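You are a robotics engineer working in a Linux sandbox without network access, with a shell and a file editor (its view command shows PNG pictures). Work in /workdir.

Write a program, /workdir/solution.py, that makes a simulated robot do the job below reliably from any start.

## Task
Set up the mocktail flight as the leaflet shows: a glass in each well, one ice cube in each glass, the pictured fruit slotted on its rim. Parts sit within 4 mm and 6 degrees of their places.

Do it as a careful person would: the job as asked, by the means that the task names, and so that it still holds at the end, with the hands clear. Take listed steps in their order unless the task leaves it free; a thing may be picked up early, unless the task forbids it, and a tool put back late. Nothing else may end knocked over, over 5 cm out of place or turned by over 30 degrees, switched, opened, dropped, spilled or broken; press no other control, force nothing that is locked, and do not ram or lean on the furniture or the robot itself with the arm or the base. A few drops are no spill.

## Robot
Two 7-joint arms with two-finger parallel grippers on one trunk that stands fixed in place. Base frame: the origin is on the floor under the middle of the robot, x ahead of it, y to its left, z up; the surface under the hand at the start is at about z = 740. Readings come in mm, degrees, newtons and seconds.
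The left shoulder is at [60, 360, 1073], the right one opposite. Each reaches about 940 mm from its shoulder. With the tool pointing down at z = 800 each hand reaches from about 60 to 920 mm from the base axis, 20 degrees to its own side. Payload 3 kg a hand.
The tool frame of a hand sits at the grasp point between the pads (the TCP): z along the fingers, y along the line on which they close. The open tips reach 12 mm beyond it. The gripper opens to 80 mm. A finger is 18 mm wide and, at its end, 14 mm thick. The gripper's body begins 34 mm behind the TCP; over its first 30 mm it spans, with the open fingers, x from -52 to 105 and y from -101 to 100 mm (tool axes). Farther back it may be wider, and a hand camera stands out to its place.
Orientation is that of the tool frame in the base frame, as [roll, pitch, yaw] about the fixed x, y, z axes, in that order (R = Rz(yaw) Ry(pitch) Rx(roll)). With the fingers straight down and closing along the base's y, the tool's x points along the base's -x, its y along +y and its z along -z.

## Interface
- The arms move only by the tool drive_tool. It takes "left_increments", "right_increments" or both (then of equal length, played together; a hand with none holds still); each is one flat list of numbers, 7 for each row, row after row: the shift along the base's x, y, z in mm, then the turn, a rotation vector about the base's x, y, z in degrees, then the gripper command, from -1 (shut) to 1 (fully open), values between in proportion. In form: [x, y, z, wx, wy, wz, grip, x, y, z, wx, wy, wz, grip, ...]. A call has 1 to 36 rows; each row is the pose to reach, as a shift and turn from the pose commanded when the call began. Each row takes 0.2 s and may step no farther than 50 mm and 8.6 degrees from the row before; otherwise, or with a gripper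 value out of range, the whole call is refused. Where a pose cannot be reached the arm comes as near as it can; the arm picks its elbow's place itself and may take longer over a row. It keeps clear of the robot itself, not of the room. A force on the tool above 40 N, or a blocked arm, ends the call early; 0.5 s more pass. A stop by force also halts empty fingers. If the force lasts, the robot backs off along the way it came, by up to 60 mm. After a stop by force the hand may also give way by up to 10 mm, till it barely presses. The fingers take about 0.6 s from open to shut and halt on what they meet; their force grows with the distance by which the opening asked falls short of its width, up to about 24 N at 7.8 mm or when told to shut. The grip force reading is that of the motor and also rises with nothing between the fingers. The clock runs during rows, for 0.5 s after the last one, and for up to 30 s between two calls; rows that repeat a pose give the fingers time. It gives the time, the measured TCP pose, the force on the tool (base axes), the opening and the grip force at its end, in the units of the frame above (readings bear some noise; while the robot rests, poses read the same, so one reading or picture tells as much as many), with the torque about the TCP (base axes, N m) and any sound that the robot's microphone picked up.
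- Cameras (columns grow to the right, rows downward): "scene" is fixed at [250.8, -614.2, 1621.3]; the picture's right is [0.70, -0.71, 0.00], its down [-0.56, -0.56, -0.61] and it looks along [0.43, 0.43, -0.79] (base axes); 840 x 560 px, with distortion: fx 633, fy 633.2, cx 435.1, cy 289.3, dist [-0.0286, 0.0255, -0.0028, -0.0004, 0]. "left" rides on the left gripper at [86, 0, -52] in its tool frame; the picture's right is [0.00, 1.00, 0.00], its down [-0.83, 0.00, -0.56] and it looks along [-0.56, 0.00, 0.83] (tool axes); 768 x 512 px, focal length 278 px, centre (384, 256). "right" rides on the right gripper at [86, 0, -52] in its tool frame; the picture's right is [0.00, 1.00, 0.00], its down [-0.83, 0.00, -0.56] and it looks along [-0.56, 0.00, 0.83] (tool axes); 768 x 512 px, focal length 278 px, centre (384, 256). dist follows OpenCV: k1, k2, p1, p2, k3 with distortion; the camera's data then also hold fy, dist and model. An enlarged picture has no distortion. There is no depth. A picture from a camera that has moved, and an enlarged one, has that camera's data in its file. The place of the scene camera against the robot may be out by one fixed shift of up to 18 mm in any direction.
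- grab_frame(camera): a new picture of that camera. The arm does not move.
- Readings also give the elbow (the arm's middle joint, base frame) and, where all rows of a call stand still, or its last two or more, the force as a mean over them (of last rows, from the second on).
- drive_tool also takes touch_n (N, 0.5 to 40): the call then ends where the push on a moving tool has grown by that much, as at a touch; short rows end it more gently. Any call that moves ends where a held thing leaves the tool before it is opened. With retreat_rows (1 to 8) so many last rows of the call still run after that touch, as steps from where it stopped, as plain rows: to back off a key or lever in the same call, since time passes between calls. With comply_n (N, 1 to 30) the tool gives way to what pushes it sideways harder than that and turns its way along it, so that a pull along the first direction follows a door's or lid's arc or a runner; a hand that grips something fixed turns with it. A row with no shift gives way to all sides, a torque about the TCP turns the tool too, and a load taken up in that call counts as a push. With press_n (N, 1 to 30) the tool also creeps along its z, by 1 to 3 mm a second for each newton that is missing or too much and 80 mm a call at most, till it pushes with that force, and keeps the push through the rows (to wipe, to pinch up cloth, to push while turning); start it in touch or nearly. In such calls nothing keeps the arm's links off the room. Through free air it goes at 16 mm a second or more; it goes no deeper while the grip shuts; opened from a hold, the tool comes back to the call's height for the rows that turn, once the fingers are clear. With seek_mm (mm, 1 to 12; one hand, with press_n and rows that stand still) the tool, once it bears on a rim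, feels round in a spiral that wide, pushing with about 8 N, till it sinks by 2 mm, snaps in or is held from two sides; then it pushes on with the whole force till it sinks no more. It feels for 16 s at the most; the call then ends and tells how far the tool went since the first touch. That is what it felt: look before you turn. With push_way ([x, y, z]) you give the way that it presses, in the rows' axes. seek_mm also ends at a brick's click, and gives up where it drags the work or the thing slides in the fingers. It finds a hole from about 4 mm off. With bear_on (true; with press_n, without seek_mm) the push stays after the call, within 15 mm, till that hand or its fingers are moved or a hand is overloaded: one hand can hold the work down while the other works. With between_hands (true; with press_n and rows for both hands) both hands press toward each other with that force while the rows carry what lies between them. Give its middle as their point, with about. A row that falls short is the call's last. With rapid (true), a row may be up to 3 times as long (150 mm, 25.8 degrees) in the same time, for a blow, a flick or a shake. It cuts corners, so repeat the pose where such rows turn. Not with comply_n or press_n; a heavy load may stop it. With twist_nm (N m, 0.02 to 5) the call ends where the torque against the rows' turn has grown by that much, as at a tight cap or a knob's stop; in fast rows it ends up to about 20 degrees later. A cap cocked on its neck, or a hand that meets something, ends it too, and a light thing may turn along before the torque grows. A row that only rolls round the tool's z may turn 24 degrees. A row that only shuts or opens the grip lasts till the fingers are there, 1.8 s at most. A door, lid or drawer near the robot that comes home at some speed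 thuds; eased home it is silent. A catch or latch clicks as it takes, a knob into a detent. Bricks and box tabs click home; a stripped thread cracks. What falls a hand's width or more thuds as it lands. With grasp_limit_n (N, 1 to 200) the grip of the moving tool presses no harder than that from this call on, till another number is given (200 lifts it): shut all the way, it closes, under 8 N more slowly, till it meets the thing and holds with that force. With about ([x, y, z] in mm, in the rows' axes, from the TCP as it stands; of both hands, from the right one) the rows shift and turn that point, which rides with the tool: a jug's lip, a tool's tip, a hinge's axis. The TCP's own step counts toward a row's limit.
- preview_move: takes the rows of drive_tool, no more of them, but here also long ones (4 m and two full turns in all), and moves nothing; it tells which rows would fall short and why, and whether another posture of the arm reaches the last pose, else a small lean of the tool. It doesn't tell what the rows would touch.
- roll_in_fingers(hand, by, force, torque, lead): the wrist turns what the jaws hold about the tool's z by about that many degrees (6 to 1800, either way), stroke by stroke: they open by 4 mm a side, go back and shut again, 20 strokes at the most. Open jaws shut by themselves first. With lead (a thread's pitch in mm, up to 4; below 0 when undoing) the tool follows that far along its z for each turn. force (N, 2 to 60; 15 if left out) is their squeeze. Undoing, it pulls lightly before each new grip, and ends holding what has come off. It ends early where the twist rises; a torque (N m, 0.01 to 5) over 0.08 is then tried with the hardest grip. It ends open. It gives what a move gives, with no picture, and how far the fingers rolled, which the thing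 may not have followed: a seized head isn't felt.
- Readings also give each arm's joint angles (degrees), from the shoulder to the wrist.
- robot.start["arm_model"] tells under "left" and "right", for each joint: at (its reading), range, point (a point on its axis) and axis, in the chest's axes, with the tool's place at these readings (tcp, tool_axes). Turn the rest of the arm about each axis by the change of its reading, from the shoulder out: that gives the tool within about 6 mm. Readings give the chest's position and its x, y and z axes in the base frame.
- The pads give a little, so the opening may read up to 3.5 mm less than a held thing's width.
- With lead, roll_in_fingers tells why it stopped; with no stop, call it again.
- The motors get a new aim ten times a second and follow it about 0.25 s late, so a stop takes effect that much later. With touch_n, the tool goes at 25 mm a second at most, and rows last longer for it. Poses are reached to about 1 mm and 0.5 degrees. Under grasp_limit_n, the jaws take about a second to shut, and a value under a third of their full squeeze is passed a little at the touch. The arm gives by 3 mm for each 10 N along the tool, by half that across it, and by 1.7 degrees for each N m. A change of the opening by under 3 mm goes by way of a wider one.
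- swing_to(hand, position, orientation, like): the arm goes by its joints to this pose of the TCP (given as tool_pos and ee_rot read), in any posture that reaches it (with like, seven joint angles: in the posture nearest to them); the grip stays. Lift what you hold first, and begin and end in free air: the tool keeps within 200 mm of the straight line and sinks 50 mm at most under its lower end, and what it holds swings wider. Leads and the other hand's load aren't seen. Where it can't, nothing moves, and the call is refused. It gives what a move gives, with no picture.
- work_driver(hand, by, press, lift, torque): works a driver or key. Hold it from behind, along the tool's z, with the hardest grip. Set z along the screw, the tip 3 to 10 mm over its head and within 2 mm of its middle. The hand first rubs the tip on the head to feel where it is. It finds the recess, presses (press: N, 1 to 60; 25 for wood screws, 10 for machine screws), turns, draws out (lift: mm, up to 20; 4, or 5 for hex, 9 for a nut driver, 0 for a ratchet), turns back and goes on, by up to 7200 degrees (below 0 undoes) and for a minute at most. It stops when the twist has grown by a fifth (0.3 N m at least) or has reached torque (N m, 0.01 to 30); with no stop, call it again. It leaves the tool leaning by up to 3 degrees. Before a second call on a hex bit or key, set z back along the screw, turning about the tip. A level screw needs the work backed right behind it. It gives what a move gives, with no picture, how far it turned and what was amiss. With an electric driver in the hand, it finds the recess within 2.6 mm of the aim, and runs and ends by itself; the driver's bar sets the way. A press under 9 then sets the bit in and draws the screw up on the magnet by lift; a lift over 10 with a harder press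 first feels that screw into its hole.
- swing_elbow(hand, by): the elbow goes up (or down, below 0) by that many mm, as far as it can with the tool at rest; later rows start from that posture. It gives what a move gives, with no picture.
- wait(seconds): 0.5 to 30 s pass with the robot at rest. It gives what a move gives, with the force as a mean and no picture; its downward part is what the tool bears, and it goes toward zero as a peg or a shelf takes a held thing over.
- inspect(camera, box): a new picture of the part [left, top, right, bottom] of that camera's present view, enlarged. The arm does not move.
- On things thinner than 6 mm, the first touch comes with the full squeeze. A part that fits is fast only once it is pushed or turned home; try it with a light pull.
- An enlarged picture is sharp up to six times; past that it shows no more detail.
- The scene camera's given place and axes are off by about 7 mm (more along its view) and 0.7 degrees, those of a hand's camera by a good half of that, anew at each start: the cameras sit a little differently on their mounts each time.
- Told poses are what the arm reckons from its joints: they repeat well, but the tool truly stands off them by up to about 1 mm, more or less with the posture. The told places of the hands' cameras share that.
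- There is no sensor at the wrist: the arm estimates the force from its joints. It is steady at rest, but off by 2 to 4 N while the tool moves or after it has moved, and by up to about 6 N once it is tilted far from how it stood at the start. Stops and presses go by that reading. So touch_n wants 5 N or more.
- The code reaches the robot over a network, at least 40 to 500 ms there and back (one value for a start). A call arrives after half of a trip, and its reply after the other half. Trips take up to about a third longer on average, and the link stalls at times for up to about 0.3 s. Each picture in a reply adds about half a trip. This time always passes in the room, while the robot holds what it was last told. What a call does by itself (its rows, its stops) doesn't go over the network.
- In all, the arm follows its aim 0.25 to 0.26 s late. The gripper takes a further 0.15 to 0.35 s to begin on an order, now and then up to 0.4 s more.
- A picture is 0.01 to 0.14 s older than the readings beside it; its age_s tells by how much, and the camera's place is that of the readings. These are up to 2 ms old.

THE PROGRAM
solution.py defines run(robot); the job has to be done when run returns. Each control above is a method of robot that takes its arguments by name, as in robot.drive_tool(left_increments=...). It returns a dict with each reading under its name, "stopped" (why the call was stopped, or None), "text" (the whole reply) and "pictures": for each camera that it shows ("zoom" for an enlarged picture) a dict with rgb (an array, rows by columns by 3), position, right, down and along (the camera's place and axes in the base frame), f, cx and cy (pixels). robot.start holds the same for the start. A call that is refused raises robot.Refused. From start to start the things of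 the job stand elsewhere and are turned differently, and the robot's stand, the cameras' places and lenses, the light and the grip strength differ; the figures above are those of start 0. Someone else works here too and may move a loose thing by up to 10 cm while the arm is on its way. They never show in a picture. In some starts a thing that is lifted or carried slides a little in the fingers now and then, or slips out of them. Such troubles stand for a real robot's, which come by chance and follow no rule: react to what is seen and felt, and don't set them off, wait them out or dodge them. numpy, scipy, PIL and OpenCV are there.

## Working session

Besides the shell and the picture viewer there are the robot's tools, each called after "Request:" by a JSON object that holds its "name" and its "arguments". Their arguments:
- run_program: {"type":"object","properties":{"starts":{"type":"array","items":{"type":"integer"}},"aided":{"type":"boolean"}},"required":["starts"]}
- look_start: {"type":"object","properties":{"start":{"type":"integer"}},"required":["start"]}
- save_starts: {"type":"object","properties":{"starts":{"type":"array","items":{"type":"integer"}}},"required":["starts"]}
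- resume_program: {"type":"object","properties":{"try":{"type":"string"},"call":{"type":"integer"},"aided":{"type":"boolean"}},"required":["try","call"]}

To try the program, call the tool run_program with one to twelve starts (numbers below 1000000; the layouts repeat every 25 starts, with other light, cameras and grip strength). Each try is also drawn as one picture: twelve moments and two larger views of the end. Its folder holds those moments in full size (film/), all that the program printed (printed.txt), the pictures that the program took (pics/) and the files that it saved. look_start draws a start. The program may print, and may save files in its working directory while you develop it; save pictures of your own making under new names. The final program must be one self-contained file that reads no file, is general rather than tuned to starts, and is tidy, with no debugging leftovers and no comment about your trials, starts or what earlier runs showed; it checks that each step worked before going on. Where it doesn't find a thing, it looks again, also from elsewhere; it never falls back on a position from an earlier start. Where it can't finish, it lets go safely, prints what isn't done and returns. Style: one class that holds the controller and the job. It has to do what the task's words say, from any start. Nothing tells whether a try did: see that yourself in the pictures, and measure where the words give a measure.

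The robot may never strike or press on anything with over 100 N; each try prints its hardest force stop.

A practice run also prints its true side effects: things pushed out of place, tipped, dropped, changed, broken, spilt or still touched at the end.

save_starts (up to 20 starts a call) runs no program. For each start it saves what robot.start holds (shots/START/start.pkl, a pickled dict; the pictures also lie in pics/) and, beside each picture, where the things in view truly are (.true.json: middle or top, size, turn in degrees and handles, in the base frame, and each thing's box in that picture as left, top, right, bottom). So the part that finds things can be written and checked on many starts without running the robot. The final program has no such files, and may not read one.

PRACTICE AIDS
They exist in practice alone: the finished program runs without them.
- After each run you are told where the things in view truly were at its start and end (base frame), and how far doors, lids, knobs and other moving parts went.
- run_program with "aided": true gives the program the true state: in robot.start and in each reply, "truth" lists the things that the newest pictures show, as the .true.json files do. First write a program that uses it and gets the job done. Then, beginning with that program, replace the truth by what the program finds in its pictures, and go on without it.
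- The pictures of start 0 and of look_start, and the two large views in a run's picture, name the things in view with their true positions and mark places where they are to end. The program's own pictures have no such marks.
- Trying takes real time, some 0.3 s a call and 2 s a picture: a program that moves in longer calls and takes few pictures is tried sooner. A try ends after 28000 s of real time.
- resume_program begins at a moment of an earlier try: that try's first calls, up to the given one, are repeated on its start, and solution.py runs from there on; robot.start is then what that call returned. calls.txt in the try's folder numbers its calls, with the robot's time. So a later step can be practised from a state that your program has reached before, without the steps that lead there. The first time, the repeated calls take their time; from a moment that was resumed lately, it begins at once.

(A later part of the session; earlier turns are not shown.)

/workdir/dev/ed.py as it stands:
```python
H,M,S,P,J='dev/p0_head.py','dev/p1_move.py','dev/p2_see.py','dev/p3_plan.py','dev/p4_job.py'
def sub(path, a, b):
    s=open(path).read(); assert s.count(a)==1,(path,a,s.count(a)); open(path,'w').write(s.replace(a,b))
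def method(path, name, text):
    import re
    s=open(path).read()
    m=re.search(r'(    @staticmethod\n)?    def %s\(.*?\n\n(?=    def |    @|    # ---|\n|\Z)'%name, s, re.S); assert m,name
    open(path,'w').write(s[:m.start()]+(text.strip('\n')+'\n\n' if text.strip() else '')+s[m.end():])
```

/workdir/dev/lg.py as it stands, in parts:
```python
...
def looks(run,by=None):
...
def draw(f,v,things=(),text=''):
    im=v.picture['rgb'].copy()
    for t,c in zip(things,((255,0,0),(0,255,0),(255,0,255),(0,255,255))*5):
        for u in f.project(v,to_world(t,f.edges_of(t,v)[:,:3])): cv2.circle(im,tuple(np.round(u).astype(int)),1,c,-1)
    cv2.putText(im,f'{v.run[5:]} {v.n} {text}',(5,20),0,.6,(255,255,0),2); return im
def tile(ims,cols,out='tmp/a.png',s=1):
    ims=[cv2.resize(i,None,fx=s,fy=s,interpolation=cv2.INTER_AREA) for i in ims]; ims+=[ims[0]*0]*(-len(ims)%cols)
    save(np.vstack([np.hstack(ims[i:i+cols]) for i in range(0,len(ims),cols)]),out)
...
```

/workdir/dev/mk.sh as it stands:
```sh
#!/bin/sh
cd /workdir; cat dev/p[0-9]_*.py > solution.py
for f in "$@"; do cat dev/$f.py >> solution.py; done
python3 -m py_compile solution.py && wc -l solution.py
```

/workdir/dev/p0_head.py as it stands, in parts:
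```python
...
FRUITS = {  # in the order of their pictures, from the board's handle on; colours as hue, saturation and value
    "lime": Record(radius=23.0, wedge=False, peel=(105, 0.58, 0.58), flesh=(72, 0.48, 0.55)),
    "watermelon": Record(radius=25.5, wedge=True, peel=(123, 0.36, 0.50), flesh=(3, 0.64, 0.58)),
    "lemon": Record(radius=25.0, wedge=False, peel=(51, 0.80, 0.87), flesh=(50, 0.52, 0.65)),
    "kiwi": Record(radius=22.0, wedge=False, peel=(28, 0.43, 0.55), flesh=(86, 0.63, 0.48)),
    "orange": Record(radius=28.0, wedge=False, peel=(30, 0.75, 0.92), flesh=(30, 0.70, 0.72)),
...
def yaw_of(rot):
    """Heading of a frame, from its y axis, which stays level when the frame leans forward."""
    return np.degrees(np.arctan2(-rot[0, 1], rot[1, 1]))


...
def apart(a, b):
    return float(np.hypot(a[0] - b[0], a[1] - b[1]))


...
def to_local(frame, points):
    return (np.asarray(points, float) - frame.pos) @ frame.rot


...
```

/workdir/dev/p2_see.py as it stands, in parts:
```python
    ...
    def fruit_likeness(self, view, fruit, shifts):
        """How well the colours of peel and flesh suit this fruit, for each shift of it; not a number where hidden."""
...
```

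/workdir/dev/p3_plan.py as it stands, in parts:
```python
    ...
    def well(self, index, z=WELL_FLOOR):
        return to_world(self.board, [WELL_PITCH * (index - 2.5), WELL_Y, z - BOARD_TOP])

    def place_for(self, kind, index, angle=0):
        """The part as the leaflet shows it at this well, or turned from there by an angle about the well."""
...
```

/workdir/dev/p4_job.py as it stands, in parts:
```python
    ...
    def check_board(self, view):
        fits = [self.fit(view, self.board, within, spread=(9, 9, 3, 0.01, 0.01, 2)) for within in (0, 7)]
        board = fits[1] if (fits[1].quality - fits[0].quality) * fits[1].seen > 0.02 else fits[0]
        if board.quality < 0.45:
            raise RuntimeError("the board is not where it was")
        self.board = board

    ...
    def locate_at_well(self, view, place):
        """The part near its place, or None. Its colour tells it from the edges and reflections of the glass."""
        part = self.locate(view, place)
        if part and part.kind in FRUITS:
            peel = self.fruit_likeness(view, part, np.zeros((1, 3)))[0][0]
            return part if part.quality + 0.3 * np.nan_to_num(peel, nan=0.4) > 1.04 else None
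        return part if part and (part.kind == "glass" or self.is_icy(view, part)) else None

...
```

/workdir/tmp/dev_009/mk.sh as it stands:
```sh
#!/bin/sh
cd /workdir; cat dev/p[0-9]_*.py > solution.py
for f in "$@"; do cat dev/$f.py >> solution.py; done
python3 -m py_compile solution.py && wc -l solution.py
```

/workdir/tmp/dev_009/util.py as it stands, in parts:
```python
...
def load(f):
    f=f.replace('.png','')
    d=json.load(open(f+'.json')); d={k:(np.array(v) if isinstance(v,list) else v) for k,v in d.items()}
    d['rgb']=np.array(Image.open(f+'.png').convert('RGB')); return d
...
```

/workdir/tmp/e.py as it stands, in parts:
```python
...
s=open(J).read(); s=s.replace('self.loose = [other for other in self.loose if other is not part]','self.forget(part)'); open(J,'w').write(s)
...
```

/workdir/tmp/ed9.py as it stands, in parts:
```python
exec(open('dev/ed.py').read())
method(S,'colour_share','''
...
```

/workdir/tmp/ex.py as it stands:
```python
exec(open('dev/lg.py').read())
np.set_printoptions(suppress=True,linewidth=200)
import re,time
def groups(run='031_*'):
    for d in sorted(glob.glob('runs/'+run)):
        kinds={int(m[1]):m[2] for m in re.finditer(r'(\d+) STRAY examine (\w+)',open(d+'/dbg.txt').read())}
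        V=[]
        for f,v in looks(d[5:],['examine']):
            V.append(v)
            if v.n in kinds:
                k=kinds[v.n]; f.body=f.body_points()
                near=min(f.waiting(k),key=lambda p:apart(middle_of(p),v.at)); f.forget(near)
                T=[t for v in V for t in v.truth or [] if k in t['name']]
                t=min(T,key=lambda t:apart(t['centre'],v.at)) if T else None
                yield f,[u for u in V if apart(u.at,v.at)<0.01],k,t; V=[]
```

```bash
cd /workdir && cat runs/024_start*/printed.txt runs/025_start*/printed.txt | cut -c1-200; cat dev/x1.py | head -40; python3 - <<'EOF'
import pickle,numpy as np,glob
for d in sorted(glob.glob('runs/02[78]_*')+glob.glob('runs/03[1-5]_*')):
    try: L,E=pickle.load(open(d+'/log.pkl','rb'))
    except: continue
    on=False
    for n,h,kw,o in E:
        if kw.get('grasp_limit_n')==1: on=True; s=[]
        if on:
            w=o[h+'_grip_width']
            if w>46 or len(s)>11 or (s and w<1): print(d[5:],' '.join(s)); on=False
            s.append(f"{w:.1f}/{o[h+'_grip_force']:.0f}")
EOF
```

```text
41.5 40.6/1.8>42.3/1.5 41.6/1.6>41.6/1.1 40.6/2.8>41.6/1.9 42.0/1.5>42.0/2.0 41.6/1.6S>41.6/1.6 42.0/0.6>42.0/0.9 41.6/1.9S>41.6/1.7
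40.5 41.3/2.0>41.3/1.9 40.6/0.7>40.6/1.3S 40.2/0.0S>40.9/2.2 40.6/1.5>40.6/2.6 40.9/2.1>40.6/0.6 39.2/1.5>40.9/1.8 43.4/0.1>40.6/1.9
39.5 36.8/20.4>39.5/1.6 33.9/10.7>39.9/2.1 40.2/3.2>39.9/1.9 38.1/2.4>39.9/1.5 38.1/2.3>43.0/0.0 39.5/0.5>39.5/0.8 39.9/1.2>39.9/1.3
38.5 38.5/1.7S>38.5/1.6 38.8/2.1>39.2/1.3 38.1/1.9S>38.1/1.7 38.8/1.6>38.8/1.4 53.5/0.0S>39.2/2.5 38.8/2.3>38.8/1.9 52.1/0.0S>38.8/1.0
42.5 42.7/0.0>42.7/0.0 42.7/0.0>42.7/0.0
41.5 40.7/1.6>41.3/0.7 40.3/0.8>41.6/1.6 40.0/1.0>41.9/0.1 41.9/1.9>41.9/1.3 40.3/1.8>41.9/1.5 40.0/1.8>41.7/1.8 41.6/1.0>41.7/2.2
40.5 39.3/2.0S>41.0/0.0 40.8/2.1>41.0/2.1 39.8/2.4>41.1/1.0 40.8/1.8>40.8/2.1 40.8/2.3>40.8/2.4 39.0/1.2>40.7/1.5 41.3/3.1>39.0/1.6
39.5 40.7/4.4>39.6/1.7 38.7/1.7>53.6/0.1 40.0/2.8>39.6/2.0 40.0/2.7>39.6/1.9 38.7/2.5>40.3/1.9 39.5/1.1S>39.5/1.6 42.1/0.1>39.6/1.5
38.5 36.8/2.6S>39.3/3.0 37.2/1.6S>37.3/3.9 38.5/0.1S>38.7/1.7 37.4/2.1>38.9/1.9 37.4/1.1>38.9/2.3 39.0/2.4>38.9/0.8 38.4/1.1S>38.4/1.6
42.5 42.4/0.1>42.4/0.0 42.4/0.1>42.4/0.0
1.0 43.4/1.0>43.0/0.9 42.7/1.5>42.7/1.5 43.4/1.1>43.4/2.2 43.4/1.5>43.4/1.7 43.8/1.5>43.8/1.2 43.8/1.9>43.8/2.2 41.3/0.9>41.3/1.7 39.2/1.6>39.2/1.2 40.2/1.6>40.2/1.2 41.3/2.6S>41.3/1.8 41.6/0.7>41.6/0
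1.5 40.9/2.0>40.9/2.1 38.8/0.8>38.8/1.3 39.2/2.8>39.2/1.6 38.5/1.2>38.5/1.1 38.5/1.5>38.5/1.5 39.2/1.6>39.2/2.2 40.2/2.0>40.6/2.8 38.8/1.2>38.8/1.3 41.3/0.7>41.3/1.5 39.2/1.4>39.2/2.3 38.8/0.6>38.8/1.
2.0 38.5/1.6>33.9/0.4 38.5/2.4>38.5/2.7 35.3/4.1>35.3/3.7 39.2/2.2>38.8/1.7 36.4/4.1>33.2/0.6 37.4/1.7S>37.1/1.3 35.0/3.4>35.0/3.6 37.4/10.4>35.0/3.2 40.2/2.5>40.2/2.0 38.5/2.0>38.5/2.2 37.4/1.9>37.4/
43.0/0.1
1.0 43.6/1.3>43.6/1.1 36.1/4.7>35.9/3.3 41.6/1.9>41.6/2.1 40.0/1.0>39.9/1.3 40.0/1.6>40.0/1.1 41.1/1.6S>41.1/1.9 41.6/1.3>41.7/1.9 40.6/1.9>40.6/2.1 39.9/2.4>39.9/2.4 42.2/2.0>42.2/1.6 42.2/2.2>42.2/1
1.5 41.1/1.4>41.1/1.7 40.8/2.1>40.7/1.9 41.6/2.7>41.6/1.9 41.6/1.7>41.9/1.9 39.5/1.5>39.5/2.9 40.6/1.7>40.7/2.0 41.3/1.7>41.5/2.1 35.4/5.1>35.9/4.1 39.8/1.7>39.8/1.3 42.2/2.1>42.2/1.9 42.1/1.6>42.1/1.
2.0 42.2/2.0>42.2/1.7 41.3/1.8>41.3/2.1 39.4/7.3>36.4/3.5 41.9/1.6>41.9/2.3 36.8/2.8>36.8/2.7 39.6/1.1>38.5/0.4 38.4/0.1>35.6/4.1 39.6/1.1>38.2/0.1 38.1/7.2>36.7/2.9 42.2/1.5>42.2/2.0 40.0/1.3>40.2/2.
42.6/0.1


class Debug(Debug):
    def build(s):
        s.get_ready()
        s.attempt("board", s.bring_board_in_reach)
        cubes = [p for p in s.loose if p.kind == "cube"]
        plans = []
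        for part in cubes:
            blocks = s.obstacles(but=part); picks = s.grips(part, blocks, True)
            for rest in s.resting_places(part, blocks)[:3]:
                leg = s.link(picks, s.grips(rest, blocks, False)); plans.append(Record(part=part, way=[(leg, rest)], cost=leg.cost - 0.1 * min(50, s.room_beside(rest.pos[None], blocks).min())))
        plan = s.cheapest(plans); s.carry(plan.part, plan.way); rest = plan.way[0][1]; part = s.loose[-1]
        V = ((7, 9), (1, 9), (7, 3.3), (1, 3.3), (7, 30), (2.5, 30))
        for k in range(24):
            force, slack = V[k % 6]
            grip = s.all_grips(part, s.obstacles(but=part), True)[0]; hand = grip.hand
            s.pick_up(part, grip)
            put = s.grips(rest, s.obstacles(), False)[hand, grip.tilt]
            s.move(hand, *s.tool_for(hand, rest, put, 66))
            s.look_at_load(hand)
            s.move(hand, *s.tool_for(hand, rest, put, 59))
            if force != 7: s.set_opening(hand, 0, rows=4, grasp_limit_n=force)
            w = s.state[hand + "_grip_width"]
            held = s.held[hand]; at = placed_in(s.tool(hand), held); off = to_local(at, s.tool(hand).pos); s.held[hand] = None
            s.set_opening(hand, w + slack, rows=4)
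            s.set_opening(hand, 60, rows=2)
            v = s.look(hand, at=rest.pos)
            part = s.fit(v, rest, within=25, yaws=range(-40, 41, 10), spread=(20, 20, 1, .01, .01, 20)); s.loose.append(part)
            T = [t["tilt"] for t in v.truth or [] if "cube" in t["name"] and apart(t["centre"], part.pos) < 10]
            s.robot.say(f"DROP f{force} s{slack} {hand} t{grip.tilt} w{w} tcp{off.round(1)} lean{lean_of(at.rot):.1f} d{to_local(at, part.pos)[:2].round(1)} a{wrap(yaw_of(part.rot) - yaw_of(at.rot), 90):.1f} q{part.quality:.2f} {T}")
027_start103 43.7/2 43.7/2 43.7/2 43.7/2 43.7/2 43.7/2 43.5/1 43.5/1
027_start104 43.2/2 43.2/1 43.2/2 43.2/2 43.2/2 43.2/2 42.9/0 39.4/1 39.4/2
027_start106 41.5/1 41.5/1 41.3/1 41.3/1 41.3/1 41.3/1 41.3/1 41.3/1
027_start109 42.6/2 42.6/1 42.2/0 42.2/1 42.2/1 42.2/0 42.2/1 42.2/1
027_start110 40.7/1 40.7/2 40.7/1 40.7/1 40.7/1 40.7/1 40.7/1 40.7/1
027_start112 41.1/1 41.1/1 41.1/0 41.1/1 41.1/2 41.1/1 41.1/1 41.1/1
027_start114 42.6/2 42.6/2 42.6/2 42.6/2 42.6/3 42.9/2 42.6/2 42.6/1
027_start80 41.6/1 41.6/1 41.6/0 41.6/2 41.6/1 41.6/1 41.6/0 41.6/1
027_start83 42.6/2 42.6/2 33.0/0
027_start86 41.1/1 42.2/6 37.7/3 37.7/3 37.7/4 37.7/3 37.7/4 37.7/4
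027_start88 42.9/2 42.6/1 42.6/1 42.6/1 42.6/2 42.6/1 42.6/1 42.6/1
028_start15 43.7/0 43.7/1 43.7/0 43.7/0 43.7/1 43.7/1 43.7/1 43.7/1
028_start16 41.4/2 41.4/1 41.4/1 41.4/1 41.4/1 41.4/1 41.4/1 41.4/1
028_start17 42.5/11 39.5/2 39.5/2 39.5/2 39.5/1 39.5/2 39.5/2 39.5/2 39.5/2
028_start17 43.0/1 43.0/1 43.0/1 43.0/2 43.0/1 43.0/0 42.8/1 43.0/1
028_start18 41.2/2 41.2/1 41.2/2 41.2/2 41.2/2 41.2/2 41.2/2 41.2/2
028_start20 42.8/2 42.8/2 42.8/2 42.8/2 42.8/2 42.8/2 42.3/1 42.3/1
028_start22 42.3/1 42.3/1 42.2/2 42.2/2 42.2/1 42.2/1 42.2/1 42.2/1
028_start23 42.2/1 42.2/1 42.4/2 42.2/1 42.4/2 42.4/2 42.2/1 42.2/1
028_start24 43.7/0 43.7/1 43.7/1 43.7/0 43.7/1 43.7/0 43.7/1 43.7/0
031_start16 37.2/5 35.3/7 36.5/3 36.9/3
031_start16 
031_start5 41.8/2 41.8/2 42.0/2 41.8/2
031_start5 40.8/2 41.0/1 41.0/1 41.0/1 41.0/2 41.0/1 41.0/2 41.0/1
032_start3 41.7/1 41.7/2 41.7/1 41.7/1
032_start8 43.7/1 43.7/1 43.7/1 43.7/2
033_start150 40.9/1 40.9/1 40.9/1 40.9/1 40.9/1 40.9/1 40.9/1 40.9/1
033_start151 41.3/1 41.3/1 41.3/1 41.3/1 41.3/1 41.3/1 41.3/2 41.3/1
033_start152 42.1/2 41.8/1 41.8/1 41.8/1 41.8/1 41.8/2 41.8/2 41.8/1
033_start153 40.9/2 40.9/2 40.9/3 40.9/3 40.9/2 40.6/2 40.6/1 40.6/2
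033_start154 42.6/3 42.6/2 42.6/2 42.6/2 42.6/2 42.6/2 42.6/2 42.2/1
033_start155 42.9/1 42.6/1 42.9/1 42.9/1 42.9/1 42.9/1 42.9/1 42.9/1
033_start156 41.0/1 41.0/1 41.0/1 40.8/1 40.8/1 40.8/1 41.0/1 41.0/2
033_start156 36.6/4 36.6/3
033_start157 41.0/2 41.0/1 41.0/1 41.0/1 41.0/1 41.0/1 41.0/1 41.0/1
033_start159 42.6/2 42.6/2 42.6/2 42.6/2 42.6/2 42.6/2 42.6/2 42.6/2
033_start160 42.5/1 42.5/2 42.5/1 42.8/2 42.8/2 42.8/2 42.5/2 42.5/2
033_start161 42.7/2 42.9/2 42.9/2 42.9/2 42.9/2 42.6/0 40.5/6 19.8/1
033_start161 0.0/8 8.0/0 8.0/0 5.4/0 6.1/0 6.1/0 6.1/0 6.1/0 6.1/0 6.1/0 5.4/0 5.4/0
033_start161 
035_start161 40.2/1 40.2/1 40.2/1 36.8/0 20.2/1 28.5/0 28.5/0 5.4/0 6.7/0 6.7/0 6.7/0 6.7/0
035_start161 41.8/1 38.2/3 38.2/3 38.2/3 38.2/3 38.2/3 38.2/3 38.2/3
```

```bash
cd /workdir && cat tmp/ex2.py; cat > tmp/fp3.py <<'EOF'
exec(open('tmp/ex.py').read())
n=0;t=time.time()
for f,v in looks('033_start15[0-5]',['inspect_place']):
    if any(k in FRUITS for k,_ in f.placed): continue
    n+=1
    if n%4: continue
    i=int(np.argmin([apart(f.well(i),v.at) for i in range(6)])); kind=list(FRUITS)[i]
    f.check_board(v)
    r=[f.locate_at_well(v,f.place_for(kind,i,a)) for a in range(-180,180,18)]
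    if any(r): print('FP',v.run,v.n,kind,[round(x.quality,2) for x in r if x])
print(n//4,time.time()-t)
EOF
(OMP_NUM_THREADS=1 timeout 550 python3 tmp/fp3.py > tmp/o1 2>&1 &) ; OMP_NUM_THREADS=1 timeout 550 python3 tmp/ex2.py '031_start5' | cut -c1-200; cat tmp/o1
```

```text
exec(open('tmp/ex.py').read())
for f,V,k,t in groups(sys.argv[1]):
    if k=='glass' or not t: continue
    t0=time.time(); r=f.find_stray(V,k)
    if not r: print(V[-1].n,k,'none'); continue
    c=to_world(r,[0,0,-6 if FRUITS[k].wedge else -3])
    print(V[-1].run[-2:],V[-1].n,k,f"q{r.quality:.2f} lean{lean_of(r.rot):.0f}/{t['tilt']} nz{r.rot[2,0]:.2f} dyaw{wrap(heading_of(-r.rot[:,2])+90-t['yaw'],180)*(t['tilt']>45):.0f}",(c-t['centre']).round(1),f"{time.time()-t0:.0f}s")
t5 323 watermelon q0.67 lean0/0 nz-0.00 dyaw0 [-0.3  0.1 -0. ] 44s
t5 389 lemon q0.79 lean89/90 nz1.00 dyaw0 [-0.2  0.3 -0.1] 7s
t5 413 lemon q0.81 lean90/90 nz1.00 dyaw0 [-1.1  0.1  0.4] 4s
t5 437 lemon q0.80 lean0/0 nz-0.01 dyaw-0 [-0.4 -0.2 -0.2] 4s
t5 502 lime q0.77 lean95/90 nz1.00 dyaw-0 [-1.4 -0.6 -1.1] 3s
t5 526 lime q0.59 lean102/79 nz0.35 dyaw-31 [-1.4 -2.   2.1] 8s
t5 550 lime q0.77 lean91/90 nz1.00 dyaw-0 [-0.7  0.3 -0.7] 3s
t5 575 lime q0.75 lean95/90 nz1.00 dyaw-0 [-1.4 -0.1 -0.7] 3s
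t5 626 lime q0.73 lean94/90 nz1.00 dyaw-0 [-0.5 -0.6 -0.7] 3s
t5 650 lime q0.75 lean95/90 nz1.00 dyaw-0 [-1.2  0.1 -1. ] 2s
t5 685 lime q0.76 lean94/90 nz1.00 dyaw-0 [-1.2  0.3 -1. ] 3s
t5 710 lime q0.75 lean92/90 nz1.00 dyaw1 [-1.3 -0.3 -0.8] 3s
t5 734 lime q0.76 lean93/90 nz1.00 dyaw0 [-0.6  0.5 -1.1] 3s
t5 758 lime q0.74 lean94/90 nz1.00 dyaw-1 [-1.4 -0.6 -1. ] 3s
t5 845 orange q0.75 lean0/0 nz-0.00 dyaw0 [-0.4 -0.2 -0.9] 3s
t5 868 orange q0.80 lean1/0 nz-0.00 dyaw0 [ 0.1  0.1 -0.2] 4s
t5 932 kiwi q0.79 lean1/0 nz-0.01 dyaw-0 [-0.1  0.   0.1] 3s
FP runs/033_start152 306 kiwi [np.float64(0.88)]
23 20.331348180770874
```

```bash
cd /workdir && cat > tmp/fp4.py <<'EOF'
exec(open('tmp/ex.py').read())
for f,v in looks('033_start152',[306]):
    f.check_board(v)
    r=[x for x in [f.locate_at_well(v,f.place_for('kiwi',3,a)) for a in range(-180,180,18)] if x]
    print(r[0].pos,yaw_of(r[0].rot),r[0].seen,f.place_for('kiwi',3).pos,f.well(3),f.fruit_likeness(v,r[0],np.zeros((1,3))))
    tile([draw(f,v,r)],1,s=0.8)
EOF
OMP_NUM_THREADS=1 python3 tmp/fp4.py
```

```text
[841.2 -21.9 823.5] -2.627182977748962 1.0 [825.2 -60.9 827.2] [826.1 -37.5 752.2] [array([0.6]), array([nan])]
```

View /workdir/tmp/a.png

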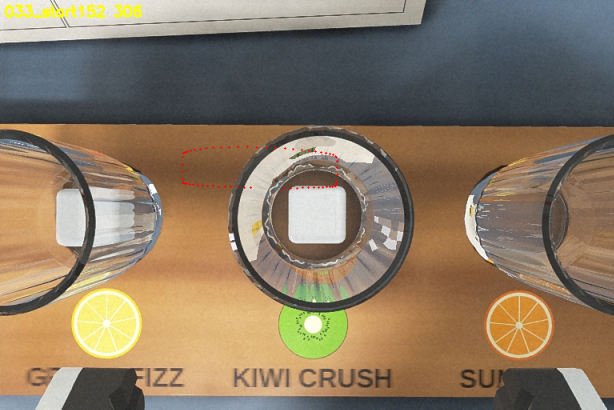

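```bash
cd /workdir && cat > tmp/ed10.py <<'EOF'
exec(open('dev/ed.py').read())
sub(J,'''            return part if part.quality + 0.3 * np.nan_to_num(peel, nan=0.4) > 1.04 else None
''','''            across_rim = abs(to_local(part, self.well(place.well))[0]) < 10
            return part if across_rim and part.quality + 0.3 * np.nan_to_num(peel, nan=0.4) > 1.04 else None
''')
EOF
python3 tmp/ed10.py; sh dev/mk.sh dbg
```

```text
2147 solution.py
```

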